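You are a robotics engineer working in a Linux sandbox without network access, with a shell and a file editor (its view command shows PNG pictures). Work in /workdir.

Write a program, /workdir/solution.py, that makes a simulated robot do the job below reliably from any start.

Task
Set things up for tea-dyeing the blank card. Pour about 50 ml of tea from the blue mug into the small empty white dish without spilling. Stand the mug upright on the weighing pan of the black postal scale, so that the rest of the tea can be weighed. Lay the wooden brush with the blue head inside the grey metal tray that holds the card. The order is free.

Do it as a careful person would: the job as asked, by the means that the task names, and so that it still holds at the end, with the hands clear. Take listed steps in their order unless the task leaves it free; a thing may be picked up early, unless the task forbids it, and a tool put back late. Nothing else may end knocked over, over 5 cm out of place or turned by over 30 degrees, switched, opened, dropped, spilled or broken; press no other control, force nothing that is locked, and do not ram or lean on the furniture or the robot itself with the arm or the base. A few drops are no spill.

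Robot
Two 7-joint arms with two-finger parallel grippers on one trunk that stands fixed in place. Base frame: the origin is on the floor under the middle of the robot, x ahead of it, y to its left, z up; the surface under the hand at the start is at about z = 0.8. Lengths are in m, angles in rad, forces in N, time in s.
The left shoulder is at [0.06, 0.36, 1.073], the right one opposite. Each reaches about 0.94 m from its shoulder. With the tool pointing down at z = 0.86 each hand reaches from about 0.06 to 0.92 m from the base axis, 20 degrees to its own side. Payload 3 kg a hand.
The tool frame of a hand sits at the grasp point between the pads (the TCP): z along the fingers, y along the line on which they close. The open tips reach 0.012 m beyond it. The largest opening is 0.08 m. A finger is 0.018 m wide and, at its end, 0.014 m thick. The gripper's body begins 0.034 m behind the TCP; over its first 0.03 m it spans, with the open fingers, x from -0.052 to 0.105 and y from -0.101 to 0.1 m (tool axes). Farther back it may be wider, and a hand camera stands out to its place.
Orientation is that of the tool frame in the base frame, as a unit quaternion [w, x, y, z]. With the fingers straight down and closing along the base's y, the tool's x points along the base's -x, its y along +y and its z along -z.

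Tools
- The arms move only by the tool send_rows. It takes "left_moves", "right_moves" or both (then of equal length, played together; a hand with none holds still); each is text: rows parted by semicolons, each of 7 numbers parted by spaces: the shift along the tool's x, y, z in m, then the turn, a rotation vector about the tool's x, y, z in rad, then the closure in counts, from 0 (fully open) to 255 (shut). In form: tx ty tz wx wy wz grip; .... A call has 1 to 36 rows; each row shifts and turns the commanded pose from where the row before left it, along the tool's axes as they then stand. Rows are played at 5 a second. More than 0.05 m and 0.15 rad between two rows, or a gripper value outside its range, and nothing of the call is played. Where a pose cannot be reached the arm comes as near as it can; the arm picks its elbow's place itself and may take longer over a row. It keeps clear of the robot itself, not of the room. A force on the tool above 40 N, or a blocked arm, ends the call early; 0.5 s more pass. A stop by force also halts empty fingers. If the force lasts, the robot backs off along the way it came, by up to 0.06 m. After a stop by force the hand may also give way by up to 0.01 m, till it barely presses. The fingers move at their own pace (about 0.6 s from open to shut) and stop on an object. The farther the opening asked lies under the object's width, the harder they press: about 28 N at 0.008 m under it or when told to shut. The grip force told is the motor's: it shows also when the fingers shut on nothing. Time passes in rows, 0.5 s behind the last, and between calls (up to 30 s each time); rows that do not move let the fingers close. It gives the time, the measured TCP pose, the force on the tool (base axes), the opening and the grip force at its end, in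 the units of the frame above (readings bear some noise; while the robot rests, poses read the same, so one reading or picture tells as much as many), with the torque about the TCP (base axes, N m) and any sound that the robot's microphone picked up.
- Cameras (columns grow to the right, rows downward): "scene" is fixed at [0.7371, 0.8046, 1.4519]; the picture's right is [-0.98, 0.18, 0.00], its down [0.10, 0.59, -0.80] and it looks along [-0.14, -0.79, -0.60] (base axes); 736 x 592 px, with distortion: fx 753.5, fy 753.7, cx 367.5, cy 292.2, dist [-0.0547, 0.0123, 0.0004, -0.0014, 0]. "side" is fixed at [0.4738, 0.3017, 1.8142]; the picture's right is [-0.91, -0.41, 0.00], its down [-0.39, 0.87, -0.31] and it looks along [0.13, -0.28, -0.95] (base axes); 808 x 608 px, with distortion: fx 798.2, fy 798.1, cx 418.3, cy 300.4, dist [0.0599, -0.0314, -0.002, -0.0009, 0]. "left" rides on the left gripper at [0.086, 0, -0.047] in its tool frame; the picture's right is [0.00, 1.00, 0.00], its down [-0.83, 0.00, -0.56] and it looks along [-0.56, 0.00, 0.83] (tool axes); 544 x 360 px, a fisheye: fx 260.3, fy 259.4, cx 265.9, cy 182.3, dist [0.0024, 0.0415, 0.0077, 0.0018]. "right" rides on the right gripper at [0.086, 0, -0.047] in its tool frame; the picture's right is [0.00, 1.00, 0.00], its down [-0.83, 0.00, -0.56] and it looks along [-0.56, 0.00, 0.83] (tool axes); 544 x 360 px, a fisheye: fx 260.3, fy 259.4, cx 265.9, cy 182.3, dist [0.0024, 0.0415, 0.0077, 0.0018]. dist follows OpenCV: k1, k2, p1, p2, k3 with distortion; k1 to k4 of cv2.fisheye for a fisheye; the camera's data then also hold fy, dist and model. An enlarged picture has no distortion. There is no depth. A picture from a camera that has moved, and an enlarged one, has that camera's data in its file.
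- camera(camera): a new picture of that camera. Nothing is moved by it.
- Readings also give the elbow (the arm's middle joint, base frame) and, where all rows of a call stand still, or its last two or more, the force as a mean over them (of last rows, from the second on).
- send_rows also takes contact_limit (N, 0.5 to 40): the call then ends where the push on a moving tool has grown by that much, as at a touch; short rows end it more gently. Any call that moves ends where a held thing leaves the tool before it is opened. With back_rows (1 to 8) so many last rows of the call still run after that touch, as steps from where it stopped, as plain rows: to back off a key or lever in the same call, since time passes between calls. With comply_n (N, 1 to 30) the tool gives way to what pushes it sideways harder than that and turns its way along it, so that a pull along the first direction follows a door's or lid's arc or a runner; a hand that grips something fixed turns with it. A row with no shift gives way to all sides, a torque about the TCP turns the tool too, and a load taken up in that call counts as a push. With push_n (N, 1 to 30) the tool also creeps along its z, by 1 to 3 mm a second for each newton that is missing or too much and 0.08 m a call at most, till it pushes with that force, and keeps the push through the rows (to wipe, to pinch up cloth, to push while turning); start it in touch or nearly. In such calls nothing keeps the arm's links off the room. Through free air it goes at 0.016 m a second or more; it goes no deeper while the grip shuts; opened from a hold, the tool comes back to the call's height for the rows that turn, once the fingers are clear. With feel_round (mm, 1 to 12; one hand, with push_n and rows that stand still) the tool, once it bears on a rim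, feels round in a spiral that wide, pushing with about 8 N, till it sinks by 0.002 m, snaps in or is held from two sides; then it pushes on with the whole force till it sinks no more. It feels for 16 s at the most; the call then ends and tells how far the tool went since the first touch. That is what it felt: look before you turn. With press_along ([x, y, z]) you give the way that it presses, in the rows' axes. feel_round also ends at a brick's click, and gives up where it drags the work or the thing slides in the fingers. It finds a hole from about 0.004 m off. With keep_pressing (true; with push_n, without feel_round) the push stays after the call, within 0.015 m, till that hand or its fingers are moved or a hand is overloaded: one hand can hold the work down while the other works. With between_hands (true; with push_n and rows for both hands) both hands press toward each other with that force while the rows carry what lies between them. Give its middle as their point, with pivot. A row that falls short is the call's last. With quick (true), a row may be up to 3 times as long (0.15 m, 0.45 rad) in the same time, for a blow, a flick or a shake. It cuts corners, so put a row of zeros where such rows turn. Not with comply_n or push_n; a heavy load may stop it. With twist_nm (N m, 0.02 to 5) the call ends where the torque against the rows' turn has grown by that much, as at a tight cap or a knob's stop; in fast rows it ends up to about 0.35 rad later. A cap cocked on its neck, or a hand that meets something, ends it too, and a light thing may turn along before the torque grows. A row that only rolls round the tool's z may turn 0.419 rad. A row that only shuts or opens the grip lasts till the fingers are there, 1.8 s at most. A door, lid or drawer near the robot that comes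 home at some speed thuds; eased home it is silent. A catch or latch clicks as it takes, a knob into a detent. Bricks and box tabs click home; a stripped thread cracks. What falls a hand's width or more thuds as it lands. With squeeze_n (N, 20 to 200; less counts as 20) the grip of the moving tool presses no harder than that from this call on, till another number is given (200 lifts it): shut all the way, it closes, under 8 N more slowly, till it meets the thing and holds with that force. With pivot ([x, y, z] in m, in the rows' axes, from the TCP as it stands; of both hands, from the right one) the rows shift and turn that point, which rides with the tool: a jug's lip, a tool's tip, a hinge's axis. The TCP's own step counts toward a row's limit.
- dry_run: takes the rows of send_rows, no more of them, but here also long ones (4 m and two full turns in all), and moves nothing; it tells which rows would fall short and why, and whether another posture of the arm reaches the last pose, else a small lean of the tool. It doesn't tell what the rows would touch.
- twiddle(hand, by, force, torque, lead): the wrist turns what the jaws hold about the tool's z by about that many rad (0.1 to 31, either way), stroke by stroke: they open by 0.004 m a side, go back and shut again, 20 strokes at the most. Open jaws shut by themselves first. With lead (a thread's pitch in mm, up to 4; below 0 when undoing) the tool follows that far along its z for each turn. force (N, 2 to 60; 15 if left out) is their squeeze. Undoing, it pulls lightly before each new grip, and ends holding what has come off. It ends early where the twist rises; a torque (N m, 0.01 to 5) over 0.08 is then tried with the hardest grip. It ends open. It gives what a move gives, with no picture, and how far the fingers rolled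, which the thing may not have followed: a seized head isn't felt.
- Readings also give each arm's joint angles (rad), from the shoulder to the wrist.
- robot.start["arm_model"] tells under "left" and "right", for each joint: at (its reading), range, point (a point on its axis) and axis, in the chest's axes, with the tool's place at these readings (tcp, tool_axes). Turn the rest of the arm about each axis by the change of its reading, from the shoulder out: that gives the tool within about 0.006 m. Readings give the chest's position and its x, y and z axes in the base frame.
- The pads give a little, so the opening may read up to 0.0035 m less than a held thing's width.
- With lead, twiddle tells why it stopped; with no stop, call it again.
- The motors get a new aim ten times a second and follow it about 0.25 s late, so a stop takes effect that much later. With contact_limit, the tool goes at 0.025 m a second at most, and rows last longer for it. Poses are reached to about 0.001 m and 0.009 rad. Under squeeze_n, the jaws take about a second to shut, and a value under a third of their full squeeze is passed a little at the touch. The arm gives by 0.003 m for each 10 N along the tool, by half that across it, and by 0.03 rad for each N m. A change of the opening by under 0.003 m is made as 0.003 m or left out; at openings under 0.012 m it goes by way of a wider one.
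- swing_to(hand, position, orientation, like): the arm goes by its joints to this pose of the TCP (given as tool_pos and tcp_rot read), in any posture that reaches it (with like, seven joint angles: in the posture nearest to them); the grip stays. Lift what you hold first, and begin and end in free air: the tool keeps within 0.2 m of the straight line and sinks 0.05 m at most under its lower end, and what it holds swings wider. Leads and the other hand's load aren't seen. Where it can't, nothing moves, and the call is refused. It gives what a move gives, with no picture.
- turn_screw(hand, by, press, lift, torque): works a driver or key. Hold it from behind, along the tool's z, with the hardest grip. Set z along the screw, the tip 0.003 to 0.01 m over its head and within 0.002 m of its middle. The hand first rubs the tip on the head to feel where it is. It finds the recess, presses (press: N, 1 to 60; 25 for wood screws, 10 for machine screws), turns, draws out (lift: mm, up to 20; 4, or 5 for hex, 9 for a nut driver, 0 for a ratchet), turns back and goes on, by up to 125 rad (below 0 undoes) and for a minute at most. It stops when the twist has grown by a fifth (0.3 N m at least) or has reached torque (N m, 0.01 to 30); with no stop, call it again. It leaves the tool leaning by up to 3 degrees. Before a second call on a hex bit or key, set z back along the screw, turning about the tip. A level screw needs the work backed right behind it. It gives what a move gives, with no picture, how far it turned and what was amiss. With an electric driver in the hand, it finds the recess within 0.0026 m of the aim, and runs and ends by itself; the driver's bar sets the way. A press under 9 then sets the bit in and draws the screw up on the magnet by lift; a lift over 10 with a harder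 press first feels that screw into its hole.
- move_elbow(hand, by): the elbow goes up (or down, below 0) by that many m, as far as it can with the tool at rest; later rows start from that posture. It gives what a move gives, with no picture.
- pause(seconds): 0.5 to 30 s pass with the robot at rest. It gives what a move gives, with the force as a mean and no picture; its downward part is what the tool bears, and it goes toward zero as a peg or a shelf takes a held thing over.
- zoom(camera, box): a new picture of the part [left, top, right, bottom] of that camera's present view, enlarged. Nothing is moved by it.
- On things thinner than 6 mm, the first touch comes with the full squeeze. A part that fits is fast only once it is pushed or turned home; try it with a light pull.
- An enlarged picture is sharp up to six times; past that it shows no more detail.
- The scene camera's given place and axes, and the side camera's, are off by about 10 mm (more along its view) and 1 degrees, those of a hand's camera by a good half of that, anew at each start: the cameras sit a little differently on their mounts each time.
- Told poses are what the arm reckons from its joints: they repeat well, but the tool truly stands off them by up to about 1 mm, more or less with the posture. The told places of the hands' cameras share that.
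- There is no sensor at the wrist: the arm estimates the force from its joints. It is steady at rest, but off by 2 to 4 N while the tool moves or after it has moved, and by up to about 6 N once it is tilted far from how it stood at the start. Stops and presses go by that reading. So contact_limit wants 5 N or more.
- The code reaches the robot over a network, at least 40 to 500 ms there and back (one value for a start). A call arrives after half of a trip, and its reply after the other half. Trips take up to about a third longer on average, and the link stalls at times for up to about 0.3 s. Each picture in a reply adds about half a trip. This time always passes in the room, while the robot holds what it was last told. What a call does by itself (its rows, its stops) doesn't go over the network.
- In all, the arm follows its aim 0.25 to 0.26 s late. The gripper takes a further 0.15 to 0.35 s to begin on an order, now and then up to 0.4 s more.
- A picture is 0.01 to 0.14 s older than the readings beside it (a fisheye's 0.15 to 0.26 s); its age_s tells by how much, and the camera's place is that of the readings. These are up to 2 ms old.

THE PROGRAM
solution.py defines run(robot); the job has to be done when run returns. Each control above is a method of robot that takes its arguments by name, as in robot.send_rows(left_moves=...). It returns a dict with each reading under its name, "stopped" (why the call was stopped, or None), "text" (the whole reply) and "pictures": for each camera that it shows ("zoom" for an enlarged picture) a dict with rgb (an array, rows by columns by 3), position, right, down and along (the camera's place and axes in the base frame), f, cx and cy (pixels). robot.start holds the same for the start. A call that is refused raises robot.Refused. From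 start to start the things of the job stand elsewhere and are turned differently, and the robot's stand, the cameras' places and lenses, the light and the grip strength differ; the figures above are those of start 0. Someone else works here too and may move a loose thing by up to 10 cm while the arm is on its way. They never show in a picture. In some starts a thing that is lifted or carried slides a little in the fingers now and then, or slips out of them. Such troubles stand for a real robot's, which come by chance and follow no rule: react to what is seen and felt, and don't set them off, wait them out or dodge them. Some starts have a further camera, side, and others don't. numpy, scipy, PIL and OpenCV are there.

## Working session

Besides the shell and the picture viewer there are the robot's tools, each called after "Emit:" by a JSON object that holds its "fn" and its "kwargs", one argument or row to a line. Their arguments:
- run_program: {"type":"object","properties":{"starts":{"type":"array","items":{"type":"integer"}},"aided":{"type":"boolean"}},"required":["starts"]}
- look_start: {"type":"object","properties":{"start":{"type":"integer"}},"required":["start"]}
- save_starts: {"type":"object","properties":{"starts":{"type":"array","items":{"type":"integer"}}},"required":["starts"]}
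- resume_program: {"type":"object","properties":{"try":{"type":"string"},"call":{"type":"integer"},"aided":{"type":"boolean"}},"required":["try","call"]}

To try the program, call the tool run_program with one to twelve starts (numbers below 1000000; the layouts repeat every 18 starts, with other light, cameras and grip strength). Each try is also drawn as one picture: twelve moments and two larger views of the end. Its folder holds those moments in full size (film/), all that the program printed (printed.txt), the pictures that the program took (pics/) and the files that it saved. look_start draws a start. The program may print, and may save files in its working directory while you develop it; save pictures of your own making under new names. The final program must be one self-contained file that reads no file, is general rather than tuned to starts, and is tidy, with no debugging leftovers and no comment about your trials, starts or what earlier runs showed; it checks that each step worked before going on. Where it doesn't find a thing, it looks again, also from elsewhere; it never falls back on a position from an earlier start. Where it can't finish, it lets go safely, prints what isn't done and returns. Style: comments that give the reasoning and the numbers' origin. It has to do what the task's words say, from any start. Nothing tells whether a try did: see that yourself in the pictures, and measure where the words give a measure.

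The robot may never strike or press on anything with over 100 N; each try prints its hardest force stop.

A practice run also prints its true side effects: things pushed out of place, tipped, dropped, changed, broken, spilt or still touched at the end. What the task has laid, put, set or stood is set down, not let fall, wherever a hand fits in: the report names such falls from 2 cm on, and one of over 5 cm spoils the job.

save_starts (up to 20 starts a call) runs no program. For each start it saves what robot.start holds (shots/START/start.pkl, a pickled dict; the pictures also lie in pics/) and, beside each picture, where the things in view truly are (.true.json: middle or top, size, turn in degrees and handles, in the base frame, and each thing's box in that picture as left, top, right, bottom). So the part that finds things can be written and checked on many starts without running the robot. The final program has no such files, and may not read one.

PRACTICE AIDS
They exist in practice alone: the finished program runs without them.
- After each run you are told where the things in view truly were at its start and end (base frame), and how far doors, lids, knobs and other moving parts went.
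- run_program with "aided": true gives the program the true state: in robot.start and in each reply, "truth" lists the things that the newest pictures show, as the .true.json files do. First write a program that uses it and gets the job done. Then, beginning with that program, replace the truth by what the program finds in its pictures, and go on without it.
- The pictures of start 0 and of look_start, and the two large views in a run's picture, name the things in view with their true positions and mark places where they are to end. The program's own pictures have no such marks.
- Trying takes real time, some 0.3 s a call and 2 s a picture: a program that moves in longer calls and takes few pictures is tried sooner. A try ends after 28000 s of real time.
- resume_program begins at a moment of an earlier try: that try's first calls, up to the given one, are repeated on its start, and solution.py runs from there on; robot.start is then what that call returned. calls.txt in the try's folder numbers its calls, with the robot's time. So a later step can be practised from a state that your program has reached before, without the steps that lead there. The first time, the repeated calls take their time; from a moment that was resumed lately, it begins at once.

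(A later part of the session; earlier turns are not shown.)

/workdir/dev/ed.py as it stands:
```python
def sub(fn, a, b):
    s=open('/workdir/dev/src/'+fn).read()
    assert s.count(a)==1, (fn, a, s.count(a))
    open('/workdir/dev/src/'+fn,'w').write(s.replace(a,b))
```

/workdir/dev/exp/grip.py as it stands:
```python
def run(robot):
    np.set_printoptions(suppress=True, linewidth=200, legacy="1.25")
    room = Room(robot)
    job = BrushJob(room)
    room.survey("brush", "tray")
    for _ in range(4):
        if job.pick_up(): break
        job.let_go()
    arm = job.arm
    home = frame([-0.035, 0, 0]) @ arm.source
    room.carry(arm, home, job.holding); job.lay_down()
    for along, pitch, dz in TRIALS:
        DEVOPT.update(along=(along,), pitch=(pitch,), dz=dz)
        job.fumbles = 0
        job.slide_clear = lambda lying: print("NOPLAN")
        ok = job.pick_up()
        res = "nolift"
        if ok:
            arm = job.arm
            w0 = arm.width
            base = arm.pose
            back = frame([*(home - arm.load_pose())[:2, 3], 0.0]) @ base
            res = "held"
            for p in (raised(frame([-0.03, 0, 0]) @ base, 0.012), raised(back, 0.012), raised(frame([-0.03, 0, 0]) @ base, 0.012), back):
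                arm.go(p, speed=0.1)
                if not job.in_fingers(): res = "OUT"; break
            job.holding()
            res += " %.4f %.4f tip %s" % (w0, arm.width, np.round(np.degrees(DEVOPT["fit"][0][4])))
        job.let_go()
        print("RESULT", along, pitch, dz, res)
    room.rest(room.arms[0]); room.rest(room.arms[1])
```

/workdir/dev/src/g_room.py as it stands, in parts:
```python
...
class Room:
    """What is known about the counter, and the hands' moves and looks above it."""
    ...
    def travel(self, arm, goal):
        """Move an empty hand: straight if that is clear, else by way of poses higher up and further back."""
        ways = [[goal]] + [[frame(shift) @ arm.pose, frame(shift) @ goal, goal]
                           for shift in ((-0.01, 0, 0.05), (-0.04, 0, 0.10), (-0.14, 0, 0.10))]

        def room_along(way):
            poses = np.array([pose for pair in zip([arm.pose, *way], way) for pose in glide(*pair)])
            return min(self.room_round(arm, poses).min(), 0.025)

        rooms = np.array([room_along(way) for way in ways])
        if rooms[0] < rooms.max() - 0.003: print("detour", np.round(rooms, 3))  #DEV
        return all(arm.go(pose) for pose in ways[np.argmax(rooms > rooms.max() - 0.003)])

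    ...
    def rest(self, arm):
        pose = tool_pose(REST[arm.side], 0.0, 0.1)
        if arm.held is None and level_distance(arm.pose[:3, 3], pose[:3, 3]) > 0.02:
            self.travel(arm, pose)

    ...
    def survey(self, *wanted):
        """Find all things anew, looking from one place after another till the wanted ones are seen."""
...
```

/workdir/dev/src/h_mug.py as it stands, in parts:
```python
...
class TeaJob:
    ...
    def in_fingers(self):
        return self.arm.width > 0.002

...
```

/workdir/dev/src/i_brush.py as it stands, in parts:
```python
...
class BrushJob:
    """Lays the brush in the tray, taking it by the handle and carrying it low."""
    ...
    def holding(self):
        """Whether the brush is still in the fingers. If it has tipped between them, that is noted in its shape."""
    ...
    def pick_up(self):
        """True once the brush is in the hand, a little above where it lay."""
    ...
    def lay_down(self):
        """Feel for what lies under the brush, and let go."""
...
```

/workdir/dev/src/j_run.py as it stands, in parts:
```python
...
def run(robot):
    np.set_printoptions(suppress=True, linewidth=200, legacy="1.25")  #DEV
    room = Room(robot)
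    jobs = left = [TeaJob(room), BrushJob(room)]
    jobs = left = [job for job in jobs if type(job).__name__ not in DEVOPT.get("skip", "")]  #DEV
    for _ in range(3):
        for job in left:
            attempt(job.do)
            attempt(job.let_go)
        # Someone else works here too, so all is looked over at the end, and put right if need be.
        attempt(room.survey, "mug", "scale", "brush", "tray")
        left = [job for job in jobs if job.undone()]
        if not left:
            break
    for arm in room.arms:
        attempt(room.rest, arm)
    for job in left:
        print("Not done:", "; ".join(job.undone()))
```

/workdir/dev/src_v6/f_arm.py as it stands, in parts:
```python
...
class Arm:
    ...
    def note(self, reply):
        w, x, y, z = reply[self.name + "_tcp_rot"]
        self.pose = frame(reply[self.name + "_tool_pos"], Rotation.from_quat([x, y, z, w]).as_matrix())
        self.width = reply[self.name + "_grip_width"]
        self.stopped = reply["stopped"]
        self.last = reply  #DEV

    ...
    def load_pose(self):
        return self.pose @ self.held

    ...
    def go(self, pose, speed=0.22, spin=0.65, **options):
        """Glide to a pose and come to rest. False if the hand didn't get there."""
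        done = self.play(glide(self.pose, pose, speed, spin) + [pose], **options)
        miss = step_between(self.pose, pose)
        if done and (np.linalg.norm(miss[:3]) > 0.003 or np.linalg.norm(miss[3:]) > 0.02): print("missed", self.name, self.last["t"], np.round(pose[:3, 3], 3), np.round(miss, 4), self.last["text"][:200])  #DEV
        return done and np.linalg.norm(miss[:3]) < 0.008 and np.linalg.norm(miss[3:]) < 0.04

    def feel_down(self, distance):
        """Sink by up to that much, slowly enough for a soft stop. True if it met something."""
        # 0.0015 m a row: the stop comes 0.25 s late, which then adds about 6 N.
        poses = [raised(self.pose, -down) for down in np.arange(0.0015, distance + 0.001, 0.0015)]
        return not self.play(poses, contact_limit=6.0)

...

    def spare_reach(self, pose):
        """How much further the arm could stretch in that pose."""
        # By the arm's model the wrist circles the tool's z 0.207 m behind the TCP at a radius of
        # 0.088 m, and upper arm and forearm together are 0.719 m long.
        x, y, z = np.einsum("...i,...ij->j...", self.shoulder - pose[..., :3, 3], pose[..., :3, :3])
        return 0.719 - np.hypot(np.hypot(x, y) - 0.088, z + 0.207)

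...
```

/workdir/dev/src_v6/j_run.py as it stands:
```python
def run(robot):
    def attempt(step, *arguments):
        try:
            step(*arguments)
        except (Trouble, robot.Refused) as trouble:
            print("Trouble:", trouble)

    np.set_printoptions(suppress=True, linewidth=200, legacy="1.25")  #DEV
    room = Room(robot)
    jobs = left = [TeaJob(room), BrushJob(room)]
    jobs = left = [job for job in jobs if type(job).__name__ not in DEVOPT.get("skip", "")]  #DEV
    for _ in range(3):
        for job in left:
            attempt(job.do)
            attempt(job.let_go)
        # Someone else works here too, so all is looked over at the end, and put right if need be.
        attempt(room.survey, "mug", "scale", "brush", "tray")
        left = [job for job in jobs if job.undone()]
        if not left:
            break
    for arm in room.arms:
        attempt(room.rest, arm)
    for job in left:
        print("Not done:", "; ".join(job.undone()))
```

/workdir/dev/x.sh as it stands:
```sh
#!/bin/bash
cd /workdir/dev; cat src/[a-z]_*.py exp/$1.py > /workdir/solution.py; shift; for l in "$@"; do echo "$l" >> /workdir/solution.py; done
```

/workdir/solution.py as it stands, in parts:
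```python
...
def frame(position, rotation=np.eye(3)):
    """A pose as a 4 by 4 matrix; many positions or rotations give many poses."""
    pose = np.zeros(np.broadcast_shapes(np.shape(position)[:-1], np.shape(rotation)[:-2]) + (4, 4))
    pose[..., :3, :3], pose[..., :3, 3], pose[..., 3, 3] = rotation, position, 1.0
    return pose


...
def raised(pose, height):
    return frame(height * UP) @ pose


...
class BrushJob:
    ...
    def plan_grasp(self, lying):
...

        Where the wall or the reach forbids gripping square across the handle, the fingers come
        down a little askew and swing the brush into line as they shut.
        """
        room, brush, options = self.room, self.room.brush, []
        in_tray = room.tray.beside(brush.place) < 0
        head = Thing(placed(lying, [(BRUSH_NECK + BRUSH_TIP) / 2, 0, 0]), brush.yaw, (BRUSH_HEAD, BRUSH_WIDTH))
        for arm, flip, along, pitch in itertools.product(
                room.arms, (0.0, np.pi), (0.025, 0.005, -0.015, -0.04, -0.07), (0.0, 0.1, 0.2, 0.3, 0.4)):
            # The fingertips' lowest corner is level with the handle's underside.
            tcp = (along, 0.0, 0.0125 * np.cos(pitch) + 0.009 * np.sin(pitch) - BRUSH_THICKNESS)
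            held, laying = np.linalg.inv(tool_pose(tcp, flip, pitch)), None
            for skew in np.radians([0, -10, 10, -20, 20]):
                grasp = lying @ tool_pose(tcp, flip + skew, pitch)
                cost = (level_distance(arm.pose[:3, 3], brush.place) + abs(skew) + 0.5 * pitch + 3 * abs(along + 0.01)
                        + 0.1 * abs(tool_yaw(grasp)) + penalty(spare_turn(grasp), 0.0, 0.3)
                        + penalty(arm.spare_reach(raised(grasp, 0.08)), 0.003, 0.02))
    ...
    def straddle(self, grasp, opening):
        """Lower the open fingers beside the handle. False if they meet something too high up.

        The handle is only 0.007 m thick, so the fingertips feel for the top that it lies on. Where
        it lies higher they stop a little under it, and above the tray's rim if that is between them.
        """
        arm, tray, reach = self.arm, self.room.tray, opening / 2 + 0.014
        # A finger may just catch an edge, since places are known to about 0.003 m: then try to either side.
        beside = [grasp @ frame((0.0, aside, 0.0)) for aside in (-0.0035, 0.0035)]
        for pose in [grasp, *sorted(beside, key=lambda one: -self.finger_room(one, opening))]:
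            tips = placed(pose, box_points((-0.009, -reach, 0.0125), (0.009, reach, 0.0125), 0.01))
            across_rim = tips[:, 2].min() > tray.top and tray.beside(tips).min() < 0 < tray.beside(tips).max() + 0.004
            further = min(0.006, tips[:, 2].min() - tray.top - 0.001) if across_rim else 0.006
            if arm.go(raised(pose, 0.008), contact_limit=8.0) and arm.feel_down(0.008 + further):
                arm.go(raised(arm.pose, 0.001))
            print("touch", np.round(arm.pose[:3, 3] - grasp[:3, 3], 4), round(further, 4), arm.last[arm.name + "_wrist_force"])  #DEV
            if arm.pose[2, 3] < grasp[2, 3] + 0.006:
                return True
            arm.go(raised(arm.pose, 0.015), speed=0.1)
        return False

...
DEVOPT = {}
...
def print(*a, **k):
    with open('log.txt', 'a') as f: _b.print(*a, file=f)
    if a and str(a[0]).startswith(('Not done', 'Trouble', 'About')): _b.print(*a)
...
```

```bash
cd /workdir/dev && python3 - <<'E'
from ed import sub
sub('f_arm.py','''        self.stopped = reply["stopped"]
''','''        self.roll = reply[self.name + "_joint angles"][2]
        self.stopped = reply["stopped"]
        DEVOPT[self.name + "out"] = max(DEVOPT.get(self.name + "out", 0), self.side * reply[self.name + "_elbow"][1])  #DEV
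''')
sub('f_arm.py','''    def spare_reach(self, pose):
''','''    def raise_elbow(self):
        """With the upper arm rolled, the elbow would swing out at the side wall as the hand draws back."""
        for _ in range(3):
            if abs(self.roll) > 0.3:
                was = self.roll  #DEV
                self.note(self.robot.move_elbow(hand=self.name, by=0.1))
                print("elbow", self.name, self.last["t"], was, self.roll, self.last[self.name + "_elbow"], self.stopped)  #DEV

    def spare_reach(self, pose):
''')
sub('g_room.py','''        ways = [[goal]] + [[frame(shift) @ arm.pose''','''        arm.raise_elbow()
        ways = [[goal]] + [[frame(shift) @ arm.pose''')
sub('j_run.py','''    for job in left:
        print("Not done:"''','''    print("elbows", DEVOPT["leftout"], DEVOPT["rightout"])  #DEV
    for job in left:
        print("Not done:"''')
s=open('exp/grip.py').read()
s=s.replace("home = frame([-0.035, 0, 0]) @ arm.source","home = frame([-0.02, 0, 0]) @ arm.source")
s=s.replace("for p in (raised(frame([-0.03, 0, 0]) @ base, 0.012), raised(back, 0.012), raised(frame([-0.03, 0, 0]) @ base, 0.012), back):","for p in (raised(back, 0.02), back, raised(back, 0.02), back):")
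s+='''    print("elbows", DEVOPT["leftout"], DEVOPT["rightout"])\n'''
open('exp/grip.py','w').write(s)
E
cat > gx.sh <<'E'
./x.sh grip "$1"
python3 - <<'F'
s=open('/workdir/solution.py').read()
s=s.replace("(0.025, 0.005, -0.015, -0.04, -0.07), (0.0, 0.1, 0.2, 0.3, 0.4))","DEVOPT.get('along',(0.025, 0.005, -0.015, -0.04, -0.07)), DEVOPT.get('pitch',(0.0, 0.1, 0.2, 0.3, 0.4)))")
s=s.replace("""arm.feel_down(0.008 + further):
                arm.go(raised(arm.pose, 0.001))""","""arm.feel_down(0.008 + further):
                arm.go(raised(arm.pose, DEVOPT.get('dz',0.001)))""")
open('/workdir/solution.py','w').write(s)
F
E
chmod +x gx.sh; ./gx.sh "TRIALS=[(a,p,dz) for _ in range(4) for a,p,dz in ((0.025,0.3,0.001),(0.025,0.3,0.0),(-0.015,0.3,0.001),(0.025,0.1,0.001))]"
```

```text
(no output)
```

Emit:
{"fn": "run_program", "kwargs": {
  "starts": [9007,7210,7213]
}}

```text
start 9007: the program ran to its end; ended at 672 s after 479 calls; force stops 0; side effects: none; picture: runs/047_start9007/film.png
truly, at the start (base frame, m): mug middle [0.782, 0.076, 0.847], turned 79.0 degrees; dye dish middle [0.554, 0.13, 0.815], turned -90.0 degrees; postal scale pan top [0.602, 0.27, 0.818], turned -90.0 degrees; paste brush middle [0.788, -0.117, 0.806], turned 120.0 degrees; dyeing tray top [0.584, -0.05, 0.802], turned -90.0 degrees; spray bottle trigger middle [0.804, -0.269, 0.98], turned to -0.0 degrees (shut 0.0, open 20.0); postal scale tare button middle [0.498, 0.215, 0.819], slid to -0.0 (shut 0.0, open 0.002); postal scale middle [0.584, 0.27, 0.809], turned -90.0 degrees; sponge middle [0.54, -0.3, 0.816]; spray bottle middle [0.804, -0.3, 0.912], turned -90.0 degrees; wax pellet middle [0.601, 0.454, 0.805], turned 29.0 degrees; dyeing tray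 middle [0.584, -0.05, 0.807], turned -90.0 degrees; blank dyeing card middle [0.584, -0.05, 0.802], turned -87.0 degrees; wax pellet middle [0.619, 0.456, 0.805], turned 97.0 degrees; wax pellet middle [0.582, 0.473, 0.805], turned -56.0 degrees; wax pellet middle [0.599, 0.474, 0.805], turned 12.0 degrees
truly, at the end (base frame, m): mug middle [0.782, 0.076, 0.847], turned 79.0 degrees; dye dish middle [0.554, 0.13, 0.815], turned -90.0 degrees; postal scale pan top [0.602, 0.27, 0.818], turned -90.0 degrees; paste brush middle [0.769, -0.118, 0.806], turned 125.0 degrees; dyeing tray top [0.584, -0.05, 0.802], turned -90.0 degrees; bee seal die middle [0.5, 0.56, 0.844], turned -90.0 degrees; sponge middle [0.54, -0.3, 0.816]; wax pellet middle [0.584, 0.507, 0.805], turned -90.0 degrees; wax pellet tray middle [0.6, 0.48, 0.806], turned -90.0 degrees; postal scale tare button middle [0.498, 0.215, 0.819], slid to -0.0 (shut 0.0, open 0.002); stone tile middle [0.51, 0.67, 0.804], turned -90.0 degrees; postal scale middle [0.584, 0.27, 0.809], turned -90.0 degrees; wax warmer switch middle [0.639, 0.61, 0.822], turned to 8.0 degrees (shut 8.0, open -8.0); spray bottle trigger middle [0.804, -0.269, 0.98], turned to -0.0 degrees (shut 0.0, open 20.0)
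truly, parts that move: spray bottle trigger turns from 0 (shut) to 20 (open) degrees: -0 at the start, -0 to -0 on the way, -0 at the end; postal scale tare button slides from 0 (shut) to 2 (open) mm: -0 at the start, -0 to -0 on the way, -0 at the end; right supply cupboard door turns from 0 (shut) to 108 (open) degrees: 0 at the start, 0 to 0 on the way, 0 at the end; wax warmer switch turns from 8 (shut) to -8 (open) degrees: 8 at the start, 8 to 8 on the way, 8 at the end

start 7210: the program ran to its end; ended at 688 s after 433 calls; force stops 0; side effects: none; picture: runs/047_start7210/film.png
truly, at the start (base frame, m): mug middle [0.707, 0.192, 0.847], turned 79.0 degrees; dye dish middle [0.48, 0.121, 0.815], turned -90.0 degrees; postal scale pan top [0.528, 0.261, 0.818], turned -90.0 degrees; paste brush middle [0.715, -0.083, 0.806], turned 108.0 degrees; dyeing tray top [0.529, -0.166, 0.802], turned -94.0 degrees; spray bottle trigger middle [0.73, -0.278, 0.98], turned to -0.0 degrees (shut 0.0, open 20.0); spray bottle middle [0.73, -0.309, 0.912], turned -90.0 degrees; postal scale middle [0.51, 0.261, 0.809], turned -90.0 degrees; wax pellet middle [0.529, 0.401, 0.805], turned -39.0 degrees; wax pellet middle [0.551, 0.404, 0.805], turned 29.0 degrees; wax pellet middle [0.569, 0.406, 0.805], turned 97.0 degrees; wax pellet middle [0.531, 0.423, 0.805], turned -56.0 degrees; wax pellet middle [0.549, 0.424, 0.805], turned 12.0 degrees; wax pellet middle [0.571, 0.422, 0.805], turned 80.0 degrees; wax pellet tray middle [0.55, 0.43, 0.806], turned -90.0 degrees; wax pellet middle [0.547, 0.439, 0.805], turned -5.0 degrees
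truly, at the end (base frame, m): mug middle [0.707, 0.192, 0.847], turned 79.0 degrees; dye dish middle [0.48, 0.121, 0.815], turned -90.0 degrees; postal scale pan top [0.528, 0.261, 0.818], turned -90.0 degrees; paste brush middle [0.696, -0.083, 0.806], turned 107.0 degrees; dyeing tray top [0.529, -0.166, 0.802], turned -94.0 degrees; bee seal die middle [0.45, 0.51, 0.844], turned -90.0 degrees; sponge middle [0.49, -0.35, 0.816]; wax pellet middle [0.533, 0.442, 0.805], turned -73.0 degrees; wax pellet middle [0.531, 0.423, 0.805], turned -56.0 degrees; wax pellet middle [0.534, 0.457, 0.805], turned -90.0 degrees; wax pellet middle [0.529, 0.401, 0.805], turned -39.0 degrees; wax pellet middle [0.547, 0.454, 0.805], turned -22.0 degrees; wax pellet middle [0.547, 0.439, 0.805], turned -5.0 degrees; wax pellet middle [0.549, 0.424, 0.805], turned 12.0 degrees; wax pellet tray middle [0.55, 0.43, 0.806], turned -90.0 degrees; wax pellet middle [0.551, 0.404, 0.805], turned 29.0 degrees
truly, parts that move: spray bottle trigger turns from 0 (shut) to 20 (open) degrees: -0 at the start, -0 to -0 on the way, -0 at the end; postal scale tare button slides from 0 (shut) to 2 (open) mm: -0 at the start, -0 to -0 on the way, -0 at the end

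start 7213: the program ran to its end; ended at 739 s after 451 calls; force stops 0; side effects: none; picture: runs/047_start7213/film.png
truly, at the start (base frame, m): mug middle [0.788, 0.239, 0.847], turned 73.0 degrees; dye dish middle [0.53, 0.197, 0.815], turned -90.0 degrees; postal scale pan top [0.578, 0.337, 0.818], turned -90.0 degrees; paste brush middle [0.649, -0.293, 0.806], turned -97.0 degrees; dyeing tray top [0.56, 0.017, 0.802], turned -90.0 degrees; spray bottle trigger middle [0.78, -0.202, 0.98], turned to -0.0 degrees (shut 0.0, open 20.0); postal scale middle [0.56, 0.337, 0.809], turned -90.0 degrees; bee seal die middle [0.5, 0.56, 0.844], turned -90.0 degrees; postal scale tare button middle [0.474, 0.282, 0.819], slid to -0.0 (shut 0.0, open 0.002); wax pellet middle [0.582, 0.473, 0.805], turned -56.0 degrees; wax pellet middle [0.601, 0.454, 0.805], turned 29.0 degrees; wax pellet middle [0.599, 0.474, 0.805], turned 12.0 degrees; wax pellet middle [0.583, 0.492, 0.805], turned -73.0 degrees; wax pellet middle [0.619, 0.456, 0.805], turned 97.0 degrees; wax pellet middle [0.597, 0.489, 0.805], turned -5.0 degrees; wax pellet tray middle [0.6, 0.48, 0.806], turned -90.0 degrees
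truly, at the end (base frame, m): mug middle [0.788, 0.239, 0.847], turned 73.0 degrees; dye dish middle [0.53, 0.197, 0.815], turned -90.0 degrees; postal scale pan top [0.578, 0.337, 0.818], turned -90.0 degrees; paste brush middle [0.621, -0.336, 0.806], turned -101.0 degrees; dyeing tray top [0.56, 0.017, 0.802], turned -90.0 degrees; bee seal die middle [0.5, 0.56, 0.844], turned -90.0 degrees; sponge middle [0.538, -0.299, 0.816]; postal scale tare button middle [0.474, 0.282, 0.819], slid to -0.0 (shut 0.0, open 0.002); postal scale middle [0.56, 0.337, 0.809], turned -90.0 degrees; wax pellet middle [0.584, 0.507, 0.805], turned -90.0 degrees; wax pellet middle [0.597, 0.504, 0.805], turned -22.0 degrees; wax pellet tray middle [0.6, 0.48, 0.806], turned -90.0 degrees; wax pellet middle [0.622, 0.486, 0.805], turned 63.0 degrees; stone tile middle [0.51, 0.67, 0.804], turned -90.0 degrees; wax warmer switch middle [0.639, 0.61, 0.822], turned to 8.0 degrees (shut 8.0, open -8.0); spray bottle trigger middle [0.78, -0.202, 0.98], turned to -0.0 degrees (shut 0.0, open 20.0)
truly, parts that move: spray bottle trigger turns from 0 (shut) to 20 (open) degrees: -0 at the start, -0 to -0 on the way, -0 at the end; postal scale tare button slides from 0 (shut) to 2 (open) mm: -0 at the start, -0 to -0 on the way, -0 at the end; right supply cupboard door turns from 0 (shut) to 108 (open) degrees: 0 at the start, 0 to 0 on the way, 0 at the end; wax warmer switch turns from 8 (shut) to -8 (open) degrees: 8 at the start, 8 to 8 on the way, 8 at the end
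```

```bash
cd /workdir/runs; for d in 047_*; do echo == $d; grep "RESULT" $d/log.txt | sort | cut -c8-60; grep "^elbow\|blocked" $d/log.txt | cut -c1-130; done
```

```text
== 047_start7210
-0.015 0.3 0.001 OUT 0.0165 0.0000 tip 0.0
-0.015 0.3 0.001 held 0.0162 0.0162 tip 0.0
-0.015 0.3 0.001 held 0.0162 0.0162 tip 0.0
-0.015 0.3 0.001 held 0.0162 0.0162 tip 1.0
0.025 0.1 0.001 OUT 0.0235 0.0000 tip 0.0
0.025 0.1 0.001 held 0.0232 0.0232 tip -1.0
0.025 0.1 0.001 held 0.0232 0.0232 tip 0.0
0.025 0.1 0.001 held 0.0235 0.0235 tip 0.0
0.025 0.3 0.0 held 0.0232 0.0232 tip 0.0
0.025 0.3 0.0 held 0.0232 0.0232 tip 0.0
0.025 0.3 0.0 held 0.0232 0.0232 tip 0.0
0.025 0.3 0.0 held 0.0232 0.0232 tip 0.0
0.025 0.3 0.001 held 0.0232 0.0232 tip 0.0
0.025 0.3 0.001 held 0.0232 0.0232 tip 0.0
0.025 0.3 0.001 held 0.0232 0.0232 tip 0.0
0.025 0.3 0.001 held 0.0232 0.0232 tip 1.0
elbow right 316.4 -0.321 -0.321 [0.2791, -0.2049, 1.2591] None
elbow right 317.4 -0.321 -0.321 [0.2791, -0.2049, 1.2591] None
elbow right 318.5 -0.321 -0.321 [0.2791, -0.2049, 1.2591] None
elbow right 398.7 -0.312 -0.312 [0.2729, -0.1909, 1.254] None
elbow right 399.8 -0.312 -0.312 [0.2729, -0.1909, 1.254] None
elbow right 400.8 -0.312 -0.312 [0.2729, -0.1909, 1.254] None
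elbow right 441.2 -0.318 -0.318 [0.2719, -0.1889, 1.253] None
elbow right 442.2 -0.318 -0.318 [0.2719, -0.1889, 1.253] None
elbow right 443.3 -0.318 -0.318 [0.2719, -0.1889, 1.253] None
elbow right 483.6 -0.339 -0.339 [0.2781, -0.2029, 1.259] None
elbow right 484.6 -0.339 -0.339 [0.2781, -0.2029, 1.259] None
elbow right 485.7 -0.339 -0.339 [0.2781, -0.2029, 1.259] None
elbow right 565.5 -0.328 -0.328 [0.2721, -0.1889, 1.2529] None
elbow right 566.5 -0.328 -0.328 [0.2721, -0.1889, 1.2529] None
elbow right 567.6 -0.328 -0.328 [0.2721, -0.1889, 1.2529] None
elbow right 608.0 -0.328 -0.328 [0.272, -0.1867, 1.2511] None
elbow right 609.0 -0.328 -0.328 [0.272, -0.1867, 1.2511] None
elbow right 610.1 -0.328 -0.328 [0.272, -0.1867, 1.2511] None
elbow right 643.3 -0.353 -0.353 [0.274, -0.2032, 1.263] None
elbow right 644.3 -0.353 -0.353 [0.274, -0.2032, 1.263] None
elbow right 645.4 -0.353 -0.353 [0.274, -0.2032, 1.263] None
elbows 0.367 0.4891
== 047_start7213
-0.015 0.3 0.001 held 0.0158 0.0158 tip 0.0
-0.015 0.3 0.001 held 0.0158 0.0158 tip 0.0
-0.015 0.3 0.001 held 0.0158 0.0158 tip 0.0
-0.015 0.3 0.001 nolift
0.025 0.1 0.001 held 0.0227 0.0227 tip 1.0
0.025 0.1 0.001 held 0.0230 0.0230 tip 0.0
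0.025 0.1 0.001 held 0.0230 0.0230 tip 0.0
0.025 0.1 0.001 held 0.0230 0.0230 tip 0.0
0.025 0.3 0.0 held 0.0227 0.0227 tip 0.0
0.025 0.3 0.0 held 0.0227 0.0227 tip 0.0
0.025 0.3 0.0 held 0.0227 0.0227 tip 0.0
0.025 0.3 0.0 held 0.0230 0.0230 tip 0.0
0.025 0.3 0.001 held 0.0227 0.0227 tip 0.0
0.025 0.3 0.001 held 0.0227 0.0227 tip 0.0
0.025 0.3 0.001 held 0.0227 0.0227 tip 0.0
0.025 0.3 0.001 held 0.0227 0.0227 tip 0.0
elbow right 62.2 0.361 0.361 [0.2418, -0.394, 1.342] None
elbow right 63.4 0.361 0.361 [0.2418, -0.394, 1.342] None
elbow right 64.5 0.361 0.361 [0.2418, -0.394, 1.342] None
elbow right 349.1 0.353 0.353 [0.2421, -0.3908, 1.3431] None
elbow right 350.2 0.353 0.353 [0.2421, -0.3908, 1.3431] None
elbow right 351.4 0.353 0.353 [0.2421, -0.3908, 1.3431] None
elbow right 474.3 0.325 0.325 [0.233, -0.4011, 1.3469] None
elbow right 475.4 0.325 0.325 [0.233, -0.4011, 1.3469] None
elbow right 476.5 0.325 0.325 [0.233, -0.4011, 1.3469] None
elbow right 517.3 0.393 0.393 [0.2408, -0.3952, 1.343] None
elbow right 518.5 0.393 0.393 [0.2408, -0.3952, 1.343] None
elbow right 519.6 0.393 0.393 [0.2408, -0.3952, 1.343] None
elbow right 602.6 0.314 0.314 [0.2333, -0.3989, 1.3471] None
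elbow right 603.7 0.314 0.314 [0.2333, -0.3989, 1.3471] None
elbow right 604.8 0.314 0.314 [0.2333, -0.3989, 1.3471] None
elbow right 646.6 0.347 0.347 [0.2327, -0.4042, 1.3459] None
elbow right 647.7 0.347 0.347 [0.2327, -0.4042, 1.3459] None
elbow right 648.8 0.347 0.347 [0.2327, -0.4042, 1.3459] None
elbow right 690.0 0.41 0.41 [0.2409, -0.398, 1.3421] None
elbow right 691.0 0.41 0.41 [0.2409, -0.398, 1.3421] None
elbow right 692.2 0.41 0.41 [0.2409, -0.398, 1.3421] None
elbow right 732.9 0.316 0.316 [0.2361, -0.394, 1.3461] None
elbow right 734.0 0.316 0.316 [0.2361, -0.394, 1.3461] None
elbow right 735.1 0.316 0.316 [0.2361, -0.394, 1.3461] None
elbows 0.3601 0.417
== 047_start9007
-0.015 0.3 0.001 held 0.0158 0.0158 tip 0.0
-0.015 0.3 0.001 held 0.0158 0.0158 tip 0.0
-0.015 0.3 0.001 held 0.0159 0.0159 tip 0.0
-0.015 0.3 0.001 held 0.0159 0.0159 tip 0.0
0.025 0.1 0.001 held 0.0227 0.0227 tip -1.0
0.025 0.1 0.001 held 0.0228 0.0228 tip -1.0
0.025 0.1 0.001 held 0.0228 0.0228 tip -1.0
0.025 0.1 0.001 held 0.0228 0.0228 tip -1.0
0.025 0.3 0.0 held 0.0225 0.0225 tip 0.0
0.025 0.3 0.0 held 0.0226 0.0226 tip -1.0
0.025 0.3 0.0 held 0.0228 0.0228 tip 0.0
0.025 0.3 0.0 held 0.0229 0.0229 tip 0.0
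0.025 0.3 0.001 held 0.0225 0.0225 tip 0.0
0.025 0.3 0.001 held 0.0225 0.0225 tip 0.0
0.025 0.3 0.001 held 0.0226 0.0226 tip 0.0
0.025 0.3 0.001 held 0.0226 0.0226 tip 0.0
elbow right 201.6 -0.36 -0.143 [0.322, -0.2371, 1.2251] None
elbow right 277.4 -0.337 -0.337 [0.3071, -0.201, 1.2152] None
elbow right 278.4 -0.337 -0.337 [0.3071, -0.201, 1.2152] None
elbow right 279.3 -0.337 -0.337 [0.3071, -0.201, 1.2152] None
elbow right 317.5 -0.358 -0.141 [0.3229, -0.242, 1.2258] None
elbow right 397.6 -0.316 -0.316 [0.307, -0.2049, 1.219] None
elbow right 398.5 -0.316 -0.316 [0.307, -0.2049, 1.219] None
elbow right 399.4 -0.316 -0.316 [0.307, -0.2049, 1.219] None
elbow right 437.6 -0.36 -0.145 [0.319, -0.2201, 1.214] None
elbow right 515.5 -0.321 -0.052 [0.3288, -0.246, 1.2199] None
elbow right 665.6 -0.351 -0.138 [0.32, -0.2379, 1.2281] None
elbows 0.3719 0.4592
```

```bash
cd /workdir/dev && python3 - <<'E'
from ed import sub
sub('f_arm.py','''        for _ in range(3):
            if abs(self.roll) > 0.3:
                was = self.roll  #DEV
                self.note(self.robot.move_elbow(hand=self.name, by=0.1))
                print("elbow", self.name, self.last["t"], was, self.roll, self.last[self.name + "_elbow"], self.stopped)  #DEV
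''','''        if abs(self.roll) > 0.35:
            was = self.roll  #DEV
            self.note(self.robot.move_elbow(hand=self.name, by=0.1))
            print("elbow", self.name, self.last["t"], was, self.roll, self.last[self.name + "_elbow"], self.stopped)  #DEV
''')
s='''def run(robot):
    np.set_printoptions(suppress=True, linewidth=200, legacy="1.25")
    room = Room(robot)
    job = BrushJob(room)
    room.survey("brush", "tray")
    home = None
    job.slide_clear = lambda lying: print("NOPLAN")
    for along, pitch, dz in TRIALS:
        DEVOPT.update(along=(along,), pitch=(pitch,), dz=dz)
        job.fumbles = 0
        ok = job.pick_up()
        res = "nolift"
        arm = job.arm
        if arm and arm.held is not None and home is None: home = arm.source
        if ok:
            w0 = arm.width
            base = arm.pose
            back = frame([*(home - arm.load_pose())[:2, 3], 0.0]) @ base
            res = "held"
            for p in (raised(frame([-0.03, 0.012, 0]) @ base, 0.022), raised(back, 0.012), raised(frame([-0.03, 0.012, 0]) @ base, 0.022), back):
                arm.go(p, speed=0.13)
                if not job.in_fingers(): res = "OUT"; break
            job.holding()
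            res += " %.4f %.4f tip %s" % (w0, arm.width, np.round(np.degrees(DEVOPT["fit"][0][4])))
        if arm and arm.held is not None: job.lay_down()
        print("RESULT", along, pitch, dz, res)
    room.rest(room.arms[0]); room.rest(room.arms[1])
    print("elbows", DEVOPT["leftout"], DEVOPT["rightout"])
'''
open('exp/grip.py','w').write(s)
E
./gx.sh "TRIALS=[(a,p,dz) for _ in range(7) for a,p,dz in ((0.025,0.3,0.001),(0.025,0.3,0.0))]"; head -14 ../runs/047_start9007/log.txt | cut -c1-160
```

```text
wall 0.878 scale (0.580 0.266 0) tray (0.580 -0.050 -90) dish None mug (0.781 0.059 84) brush (0.788 -0.123 119) ['purple(0.798 -0.302 0)', 'green(0.540 -0.299 
again brush (array([ 0.7885, -0.1195,  0.808 ]), 119, 1.86)
grasp right 1.38 [ 0.776 -0.098  0.814] yaw -51 pitch 0.2 0.052 along 0.025
shows wood 24 1.0
shows blue 24 1.0
stopped right 28.2 stopped in row 9 (right hand): the force on the tool changed by as much as was asked; the commanded pose now lies on the row's line, as far a
touch [ 0.0002 -0.0009  0.0002] 0.006 [2.1, 1.3, -0.2]
shut 0.0226
  lies [1. 0. 0.] -5.5 0.24
leg 33.9 0.02 [ 0.756 -0.098  0.836] 0.0226
  hangs 33.9 [-2.  0. -1.] [0. 0.] 0.34 -1 0.0226
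stopped right 38.6 stopped in row 18 (right hand): the force on the tool changed by as much as was asked; the commanded pose now lies on the row's line, as far 
lay [ 0.7565 -0.0984  0.8142] 0.0226 [2.5, 0.7, 0.4]
detour [0.015 0.025 0.023 0.016]
```

Emit:
{"fn": "run_program", "kwargs": {
  "starts": [9007,9003]
}}

```text
start 9007: the program ran to its end; ended at 84 s after 80 calls; force stops 0; side effects: none; picture: runs/048_start9007/film.png
truly, at the start (base frame, m): mug middle [0.782, 0.076, 0.847], turned 79.0 degrees; dye dish middle [0.554, 0.13, 0.815], turned -90.0 degrees; postal scale pan top [0.602, 0.27, 0.818], turned -90.0 degrees; paste brush middle [0.788, -0.117, 0.806], turned 120.0 degrees; dyeing tray top [0.584, -0.05, 0.802], turned -90.0 degrees; spray bottle trigger middle [0.804, -0.269, 0.98], turned to -0.0 degrees (shut 0.0, open 20.0); postal scale tare button middle [0.498, 0.215, 0.819], slid to -0.0 (shut 0.0, open 0.002); postal scale middle [0.584, 0.27, 0.809], turned -90.0 degrees; sponge middle [0.54, -0.3, 0.816]; spray bottle middle [0.804, -0.3, 0.912], turned -90.0 degrees; wax pellet middle [0.601, 0.454, 0.805], turned 29.0 degrees; dyeing tray middle [0.584, -0.05, 0.807], turned -90.0 degrees; blank dyeing card middle [0.584, -0.05, 0.802], turned -87.0 degrees; wax pellet middle [0.619, 0.456, 0.805], turned 97.0 degrees; wax pellet middle [0.582, 0.473, 0.805], turned -56.0 degrees; wax pellet middle [0.599, 0.474, 0.805], turned 12.0 degrees
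truly, at the end (base frame, m): mug middle [0.782, 0.076, 0.847], turned 79.0 degrees; dye dish middle [0.554, 0.13, 0.815], turned -90.0 degrees; postal scale pan top [0.602, 0.27, 0.818], turned -90.0 degrees; paste brush middle [0.815, -0.176, 0.806], turned 117.0 degrees; dyeing tray top [0.584, -0.05, 0.802], turned -90.0 degrees; bee seal die middle [0.5, 0.56, 0.844], turned -90.0 degrees; sponge middle [0.54, -0.3, 0.816]; wax pellet tray middle [0.6, 0.48, 0.806], turned -90.0 degrees; postal scale tare button middle [0.498, 0.215, 0.819], slid to -0.0 (shut 0.0, open 0.002); stone tile middle [0.51, 0.67, 0.804], turned -90.0 degrees; postal scale middle [0.584, 0.27, 0.809], turned -90.0 degrees; wax warmer switch middle [0.639, 0.61, 0.822], turned to 8.0 degrees (shut 8.0, open -8.0); spray bottle trigger middle [0.804, -0.269, 0.98], turned to -0.0 degrees (shut 0.0, open 20.0)
truly, parts that move: spray bottle trigger turns from 0 (shut) to 20 (open) degrees: -0 at the start, -0 to -0 on the way, -0 at the end; postal scale tare button slides from 0 (shut) to 2 (open) mm: -0 at the start, -0 to -0 on the way, -0 at the end; wax warmer switch turns from 8 (shut) to -8 (open) degrees: 8 at the start, 8 to 8 on the way, 8 at the end; right supply cupboard door turns from 0 (shut) to 108 (open) degrees: 0 at the start, 0 to 0 on the way, 0 at the end

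start 9003: the program ran to its end; ended at 405 s after 327 calls; force stops 0; side effects: none; picture: runs/048_start9003/film.png
truly, at the start (base frame, m): mug middle [0.801, 0.057, 0.847], turned -19.0 degrees; dye dish middle [0.58, 0.134, 0.815], turned -90.0 degrees; postal scale pan top [0.628, 0.274, 0.818], turned -90.0 degrees; paste brush middle [0.833, -0.129, 0.806], turned 156.0 degrees; dyeing tray top [0.61, -0.046, 0.802], turned -90.0 degrees; postal scale tare button middle [0.524, 0.219, 0.819], slid to -0.0 (shut 0.0, open 0.002); postal scale middle [0.61, 0.274, 0.809], turned -90.0 degrees; dyeing tray middle [0.61, -0.046, 0.807], turned -90.0 degrees; blank dyeing card middle [0.61, -0.046, 0.802], turned -87.0 degrees; spray bottle trigger middle [0.83, -0.266, 0.98], turned to -0.0 degrees (shut 0.0, open 20.0); sponge middle [0.59, -0.35, 0.816]; wax pellet middle [0.629, 0.401, 0.805], turned -39.0 degrees; bee seal die middle [0.55, 0.51, 0.844], turned -90.0 degrees; wax pellet middle [0.631, 0.423, 0.805], turned -56.0 degrees; wax pellet middle [0.651, 0.404, 0.805], turned 29.0 degrees; wax pellet middle [0.649, 0.424, 0.805], turned 12.0 degrees
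truly, at the end (base frame, m): mug middle [0.801, 0.057, 0.847], turned -19.0 degrees; dye dish middle [0.58, 0.134, 0.815], turned -90.0 degrees; postal scale pan top [0.628, 0.274, 0.818], turned -90.0 degrees; paste brush middle [0.822, -0.126, 0.806], turned 158.0 degrees; dyeing tray top [0.61, -0.046, 0.802], turned -90.0 degrees; bee seal die middle [0.55, 0.51, 0.844], turned -90.0 degrees; sponge middle [0.59, -0.35, 0.816]; stone tile middle [0.56, 0.62, 0.804], turned -90.0 degrees; wax pellet middle [0.631, 0.423, 0.805], turned -56.0 degrees; wax pellet middle [0.633, 0.442, 0.805], turned -73.0 degrees; wax pellet middle [0.634, 0.457, 0.805], turned -90.0 degrees; wax pellet middle [0.629, 0.401, 0.805], turned -39.0 degrees; postal scale tare button middle [0.524, 0.219, 0.819], slid to -0.0 (shut 0.0, open 0.002); wax pellet middle [0.647, 0.454, 0.805], turned -22.0 degrees; wax pellet middle [0.647, 0.439, 0.805], turned -5.0 degrees; wax pellet middle [0.649, 0.424, 0.805], turned 12.0 degrees
truly, parts that move: postal scale tare button slides from 0 (shut) to 2 (open) mm: -0 at the start, -0 to -0 on the way, -0 at the end; spray bottle trigger turns from 0 (shut) to 20 (open) degrees: -0 at the start, -0 to -0 on the way, -0 at the end; right supply cupboard door turns from 0 (shut) to 108 (open) degrees: 0 at the start, 0 to 0 on the way, 0 at the end
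```

```bash
cd /workdir/runs; for d in 048_*; do echo == $d; grep "RESULT\|^touch\|^shut\|held thing\|^again\|^shows wood\|^elbows" $d/log.txt | cut -c1-100 | head -90; done
```

```text
== 048_start9003
again brush (array([ 0.8379, -0.1325,  0.808 ]), 156, 1.88)
shows wood 24 1.0
touch [ 0.0001 -0.0006  0.0013] 0.006 [-2.0, -0.1, -1.6]
shut 0.0221
RESULT 0.025 0.3 0.001 held 0.0221 0.0221 tip 0.0
again brush (array([ 0.8381, -0.1338,  0.808 ]), 157, 1.86)
shows wood 24 1.0
touch [-0.0001 -0.0002  0.0004] 0.006 [-1.1, 1.2, -0.2]
shut 0.0221
RESULT 0.025 0.3 0.0 held 0.0221 0.0221 tip 0.0
again brush (array([ 0.833 , -0.1321,  0.808 ]), 157, 1.87)
shows wood 24 1.0
touch [0.0004 0.     0.0013] 0.006 [-1.5, 1.5, -1.7]
shut 0.0218
stopped right 90.8 stopped in row 4 (right hand): the held thing left the tool; the commanded pose i
RESULT 0.025 0.3 0.001 OUT 0.0218 0.0000 tip 0.0
again brush (array([ 0.8066, -0.1179,  0.808 ]), 157, 1.8)
shows wood 24 0.96
touch [-0.0001  0.0004  0.0003] 0.006 [-1.3, -0.3, -1.1]
shut 0.0221
RESULT 0.025 0.3 0.0 held 0.0221 0.0221 tip -3.0
again brush (array([ 0.8287, -0.1302,  0.808 ]), 157, 1.87)
shows wood 24 1.0
touch [-0.0005  0.0008  0.0013] 0.006 [-0.1, 1.0, -1.8]
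shut 0.0221
RESULT 0.025 0.3 0.001 held 0.0221 0.0214 tip 0.0
again brush (array([ 0.833 , -0.1323,  0.808 ]), 157, 1.83)
shows wood 24 1.0
touch [-0.0001 -0.0001 -0.0002] 0.006 [-0.7, -0.2, -1.3]
shut 0.0223
RESULT 0.025 0.3 0.0 held 0.0223 0.0223 tip 0.0
again brush (array([ 0.8331, -0.1308,  0.808 ]), 157, 1.88)
shows wood 24 1.0
touch [-0.0002  0.0006  0.0014] 0.006 [0.0, -0.9, -2.5]
shut 0.0221
RESULT 0.025 0.3 0.001 held 0.0221 0.0221 tip 0.0
again brush (array([ 0.8371, -0.1343,  0.808 ]), 157, 1.87)
shows wood 24 1.0
touch [ 0.0001 -0.0006  0.0002] 0.006 [-2.1, 0.3, -0.6]
shut 0.0221
RESULT 0.025 0.3 0.0 held 0.0221 0.0221 tip 0.0
again brush (array([ 0.8314, -0.1309,  0.808 ]), 157, 1.87)
shows wood 24 1.0
touch [-0.0001 -0.0001  0.0015] 0.006 [-0.6, 1.5, -2.3]
shut 0.0218
RESULT 0.025 0.3 0.001 held 0.0218 0.0218 tip 0.0
again brush (array([ 0.8368, -0.1328,  0.808 ]), 157, 1.84)
shows wood 24 1.0
touch [ 0.0002 -0.0007  0.0003] 0.006 [-0.6, -0.5, -2.2]
shut 0.0221
RESULT 0.025 0.3 0.0 held 0.0221 0.0221 tip 0.0
again brush (array([ 0.8357, -0.1317,  0.808 ]), 158, 1.83)
shows wood 24 1.0
touch [-0.0004 -0.0001  0.0014] 0.006 [-0.8, 0.0, -1.6]
shut 0.0223
RESULT 0.025 0.3 0.001 held 0.0223 0.0223 tip 0.0
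again brush (array([ 0.8368, -0.1322,  0.808 ]), 158, 1.86)
shows wood 24 1.0
touch [ 0.0004 -0.0001  0.0002] 0.006 [-1.6, 0.2, -0.3]
shut 0.0221
RESULT 0.025 0.3 0.0 held 0.0221 0.0221 tip 0.0
again brush (array([ 0.8337, -0.1309,  0.808 ]), 158, 1.85)
shows wood 24 1.0
touch [0.0001 0.0001 0.0014] 0.006 [-1.7, 0.2, -1.4]
shut 0.0221
RESULT 0.025 0.3 0.001 held 0.0221 0.0214 tip 0.0
again brush (array([ 0.8352, -0.1321,  0.808 ]), 158, 1.88)
shows wood 24 1.0
touch [0.0004 0.0005 0.0004] 0.006 [-1.0, 1.0, -1.0]
shut 0.0221
RESULT 0.025 0.3 0.0 held 0.0221 0.0212 tip 0.0
elbows 0.3651 0.448
== 048_start9007
again brush (array([ 0.7885, -0.1193,  0.808 ]), 119, 1.86)
shows wood 24 0.5
again brush (array([ 0.816 , -0.1801,  0.808 ]), 117, 1.86)
RESULT 0.025 0.3 0.001 nolift
again brush (array([ 0.8157, -0.1791,  0.808 ]), 117, 1.86)
RESULT 0.025 0.3 0.0 nolift
again brush (array([ 0.8163, -0.1797,  0.808 ]), 117, 1.86)
RESULT 0.025 0.3 0.001 nolift
again brush (array([ 0.8159, -0.1794,  0.808 ]), 117, 1.86)
RESULT 0.025 0.3 0.0 nolift
again brush (array([ 0.8157, -0.1794,  0.808 ]), 117, 1.86)
RESULT 0.025 0.3 0.001 nolift
again brush (array([ 0.8156, -0.1795,  0.808 ]), 117, 1.85)
RESULT 0.025 0.3 0.0 nolift
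again brush (array([ 0.8154, -0.1791,  0.808 ]), 117, 1.85)
RESULT 0.025 0.3 0.001 nolift
again brush (array([ 0.8158, -0.1799,  0.808 ]), 117, 1.86)
RESULT 0.025 0.3 0.0 nolift
again brush (array([ 0.8154, -0.1792,  0.808 ]), 117, 1.86)
RESULT 0.025 0.3 0.001 nolift
again brush (array([ 0.8158, -0.1798,  0.808 ]), 117, 1.86)
RESULT 0.025 0.3 0.0 nolift
again brush (array([ 0.8162, -0.1799,  0.808 ]), 117, 1.87)
RESULT 0.025 0.3 0.001 nolift
again brush (array([ 0.8149, -0.1795,  0.808 ]), 117, 1.84)
RESULT 0.025 0.3 0.0 nolift
again brush (array([ 0.8154, -0.1796,  0.808 ]), 117, 1.86)
RESULT 0.025 0.3 0.001 nolift
again brush (array([ 0.8159, -0.1796,  0.808 ]), 117, 1.87)
RESULT 0.025 0.3 0.0 nolift
elbows 0.372 0.4748
```

```bash
cd /workdir/dev; cat t25.py; cat fake.py | head -60; ls ../runs/044_start9003/pics | grep right.png | tr '\n' ' '; grep -n "camera" ../runs/044_start9003/calls.txt | tail -22 | tr '\n' ';'
```

```text
from fake import *
import time
room,T=make_room(4)
for a in room.arms: a.pose=tool_pose((0.6,0.2*a.side,1.05),0,0)
for x,y,yaw in ((.668,-.147,-92),(.668,-.135,-90),(.670,-.194,-82),(.664,-.195,-96),(.668,-.10,90),(.56,-.275,0),(.45,-.135,-90)):
    room.brush=Thing((x,y,0.808),np.radians(yaw),(BRUSH_LENGTH,BRUSH_WIDTH)); job=BrushJob(room); out=[]
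    for n in range(4):
        t=time.process_time(); r=job.plan_grasp(room.brush.pose()); out.append('%.1fs'%(time.process_time()-t))
        if r is not None: out.append('grasp %.0f %.0f'%(r[2]*1000,np.linalg.inv(r[3])[0,3]*100)); break
        L=room.brush.pose(); best=room.cheapest(job.pushing_options(L)) or room.cheapest(job.drawing_options(L))
        if best is None: out.append('X'); break
        _,arm,(ab,touch,_,end),press=best; shift=(end-touch)[:3,3]
        out.append('[%s %s%.0f,%.0f p%.1f y%.0f]'%(arm.name[0],'d' if press>0 else 'P',*(shift[:2]*1000),np.arccos(min(1,-touch[2,2])),np.degrees(tool_yaw(touch))))
        room.brush=Thing(room.brush.place+shift*(0.7 if press>0 else 0.9),room.brush.yaw,room.brush.size)
    P(x,y,yaw,*out)
from lib import *
import common, t5
class Fake:
    Refused=RuntimeError
    def __init__(self,start): self.start=start
def make_room(i):
    T=t5.truth(i); start=common.load(i)[0]
    Arm.view_of=lambda self,p: None
    room=Room(Fake(start)); room.make_way=lambda arm: None
    for a in room.arms: a.can_play=lambda poses: True
    c=lambda n: np.array(T[n]['centre'])
    T.setdefault('spray bottle',{'centre':{15:(0.776,-0.35,0.9),16:(0.83,-0.307,0.9)}.get(i)})
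    room.wall=c('sponge')[0]+0.34
    room.scale=Thing((*c('postal scale')[:2],0.818),0.0,SCALE_SIZE)
    room.tray=Thing((*c('dyeing tray')[:2],0.814),np.radians(T['dyeing tray']['yaw']),TRAY_SIZE) if 'centre' in T['dyeing tray'] else None
    room.dish=Thing((*c('dye dish')[:2],0.83),radius=DISH_RADIUS)
    room.mug=Thing(room.scale.place+[0.018,0,0.095],radius=MUG_RADIUS)
    b=T['paste brush']; room.brush=Thing((*b['centre'][:2],0.808),np.radians(b['yaw']),(BRUSH_LENGTH,BRUSH_WIDTH))
    room.bystanders={'purple':[Thing((*c('spray bottle')[:2],0.8),radius=0.055,top=1.03)],'green':[Thing((*c('sponge')[:2],0.8),radius=0.058,top=0.833)]}
    if 'paste tin' in T: room.bystanders['tin']=[Thing((*c('paste tin')[:2],0.822),radius=TIN_RADIUS)]
    return room,T
def moved(room,rng):
    b=room.brush
    for _ in range(200):
        a=rng.uniform(0,2*np.pi); t=Thing(b.place+rng.uniform(0.05,0.10)*heading(a),b.yaw+rng.normal()*0.05,b.size)
        pts=placed(t.pose(),BRUSH); pts[:,2]=0.801
        if room.clearance(pts,b)>-0.002: return t
    return b
000_right.png 004_right.png 067_right.png 071_right.png 074_right.png 077_right.png 082_right.png 087_right.png 091_right.png 097_right.png 106_right.png 109_right.png 115_right.png 124_right.png 128_right.png 133_right.png 145_right.png 148_right.png 151_right.png 155_right.png 159_right.png 164_right.png 166_right.png 168_right.png 170_right.png 172_right.png 175_right.png 184_right.png 189_right.png 77:77 109.4 s camera;82:82 116.3 s camera;90:90 125.7 s camera;93:93 128.3 s camera;98:98 135.7 s camera;106:106 144.7 s camera;109:109 147.3 s camera;114:114 154.2 s camera;124:124 166.9 s camera;127:127 170.8 s camera;130:130 172.9 s camera;133:133 175.9 s camera;137:137 182.1 s camera;141:141 186.0 s camera;143:143 188.4 s camera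;145:145 190.4 s camera;147:147 192.5 s camera;149:149 194.7 s camera;151:151 196.8 s camera;159:159 213.5 s camera;162:162 219.4 s camera;163:163 219.6 s camera;
```

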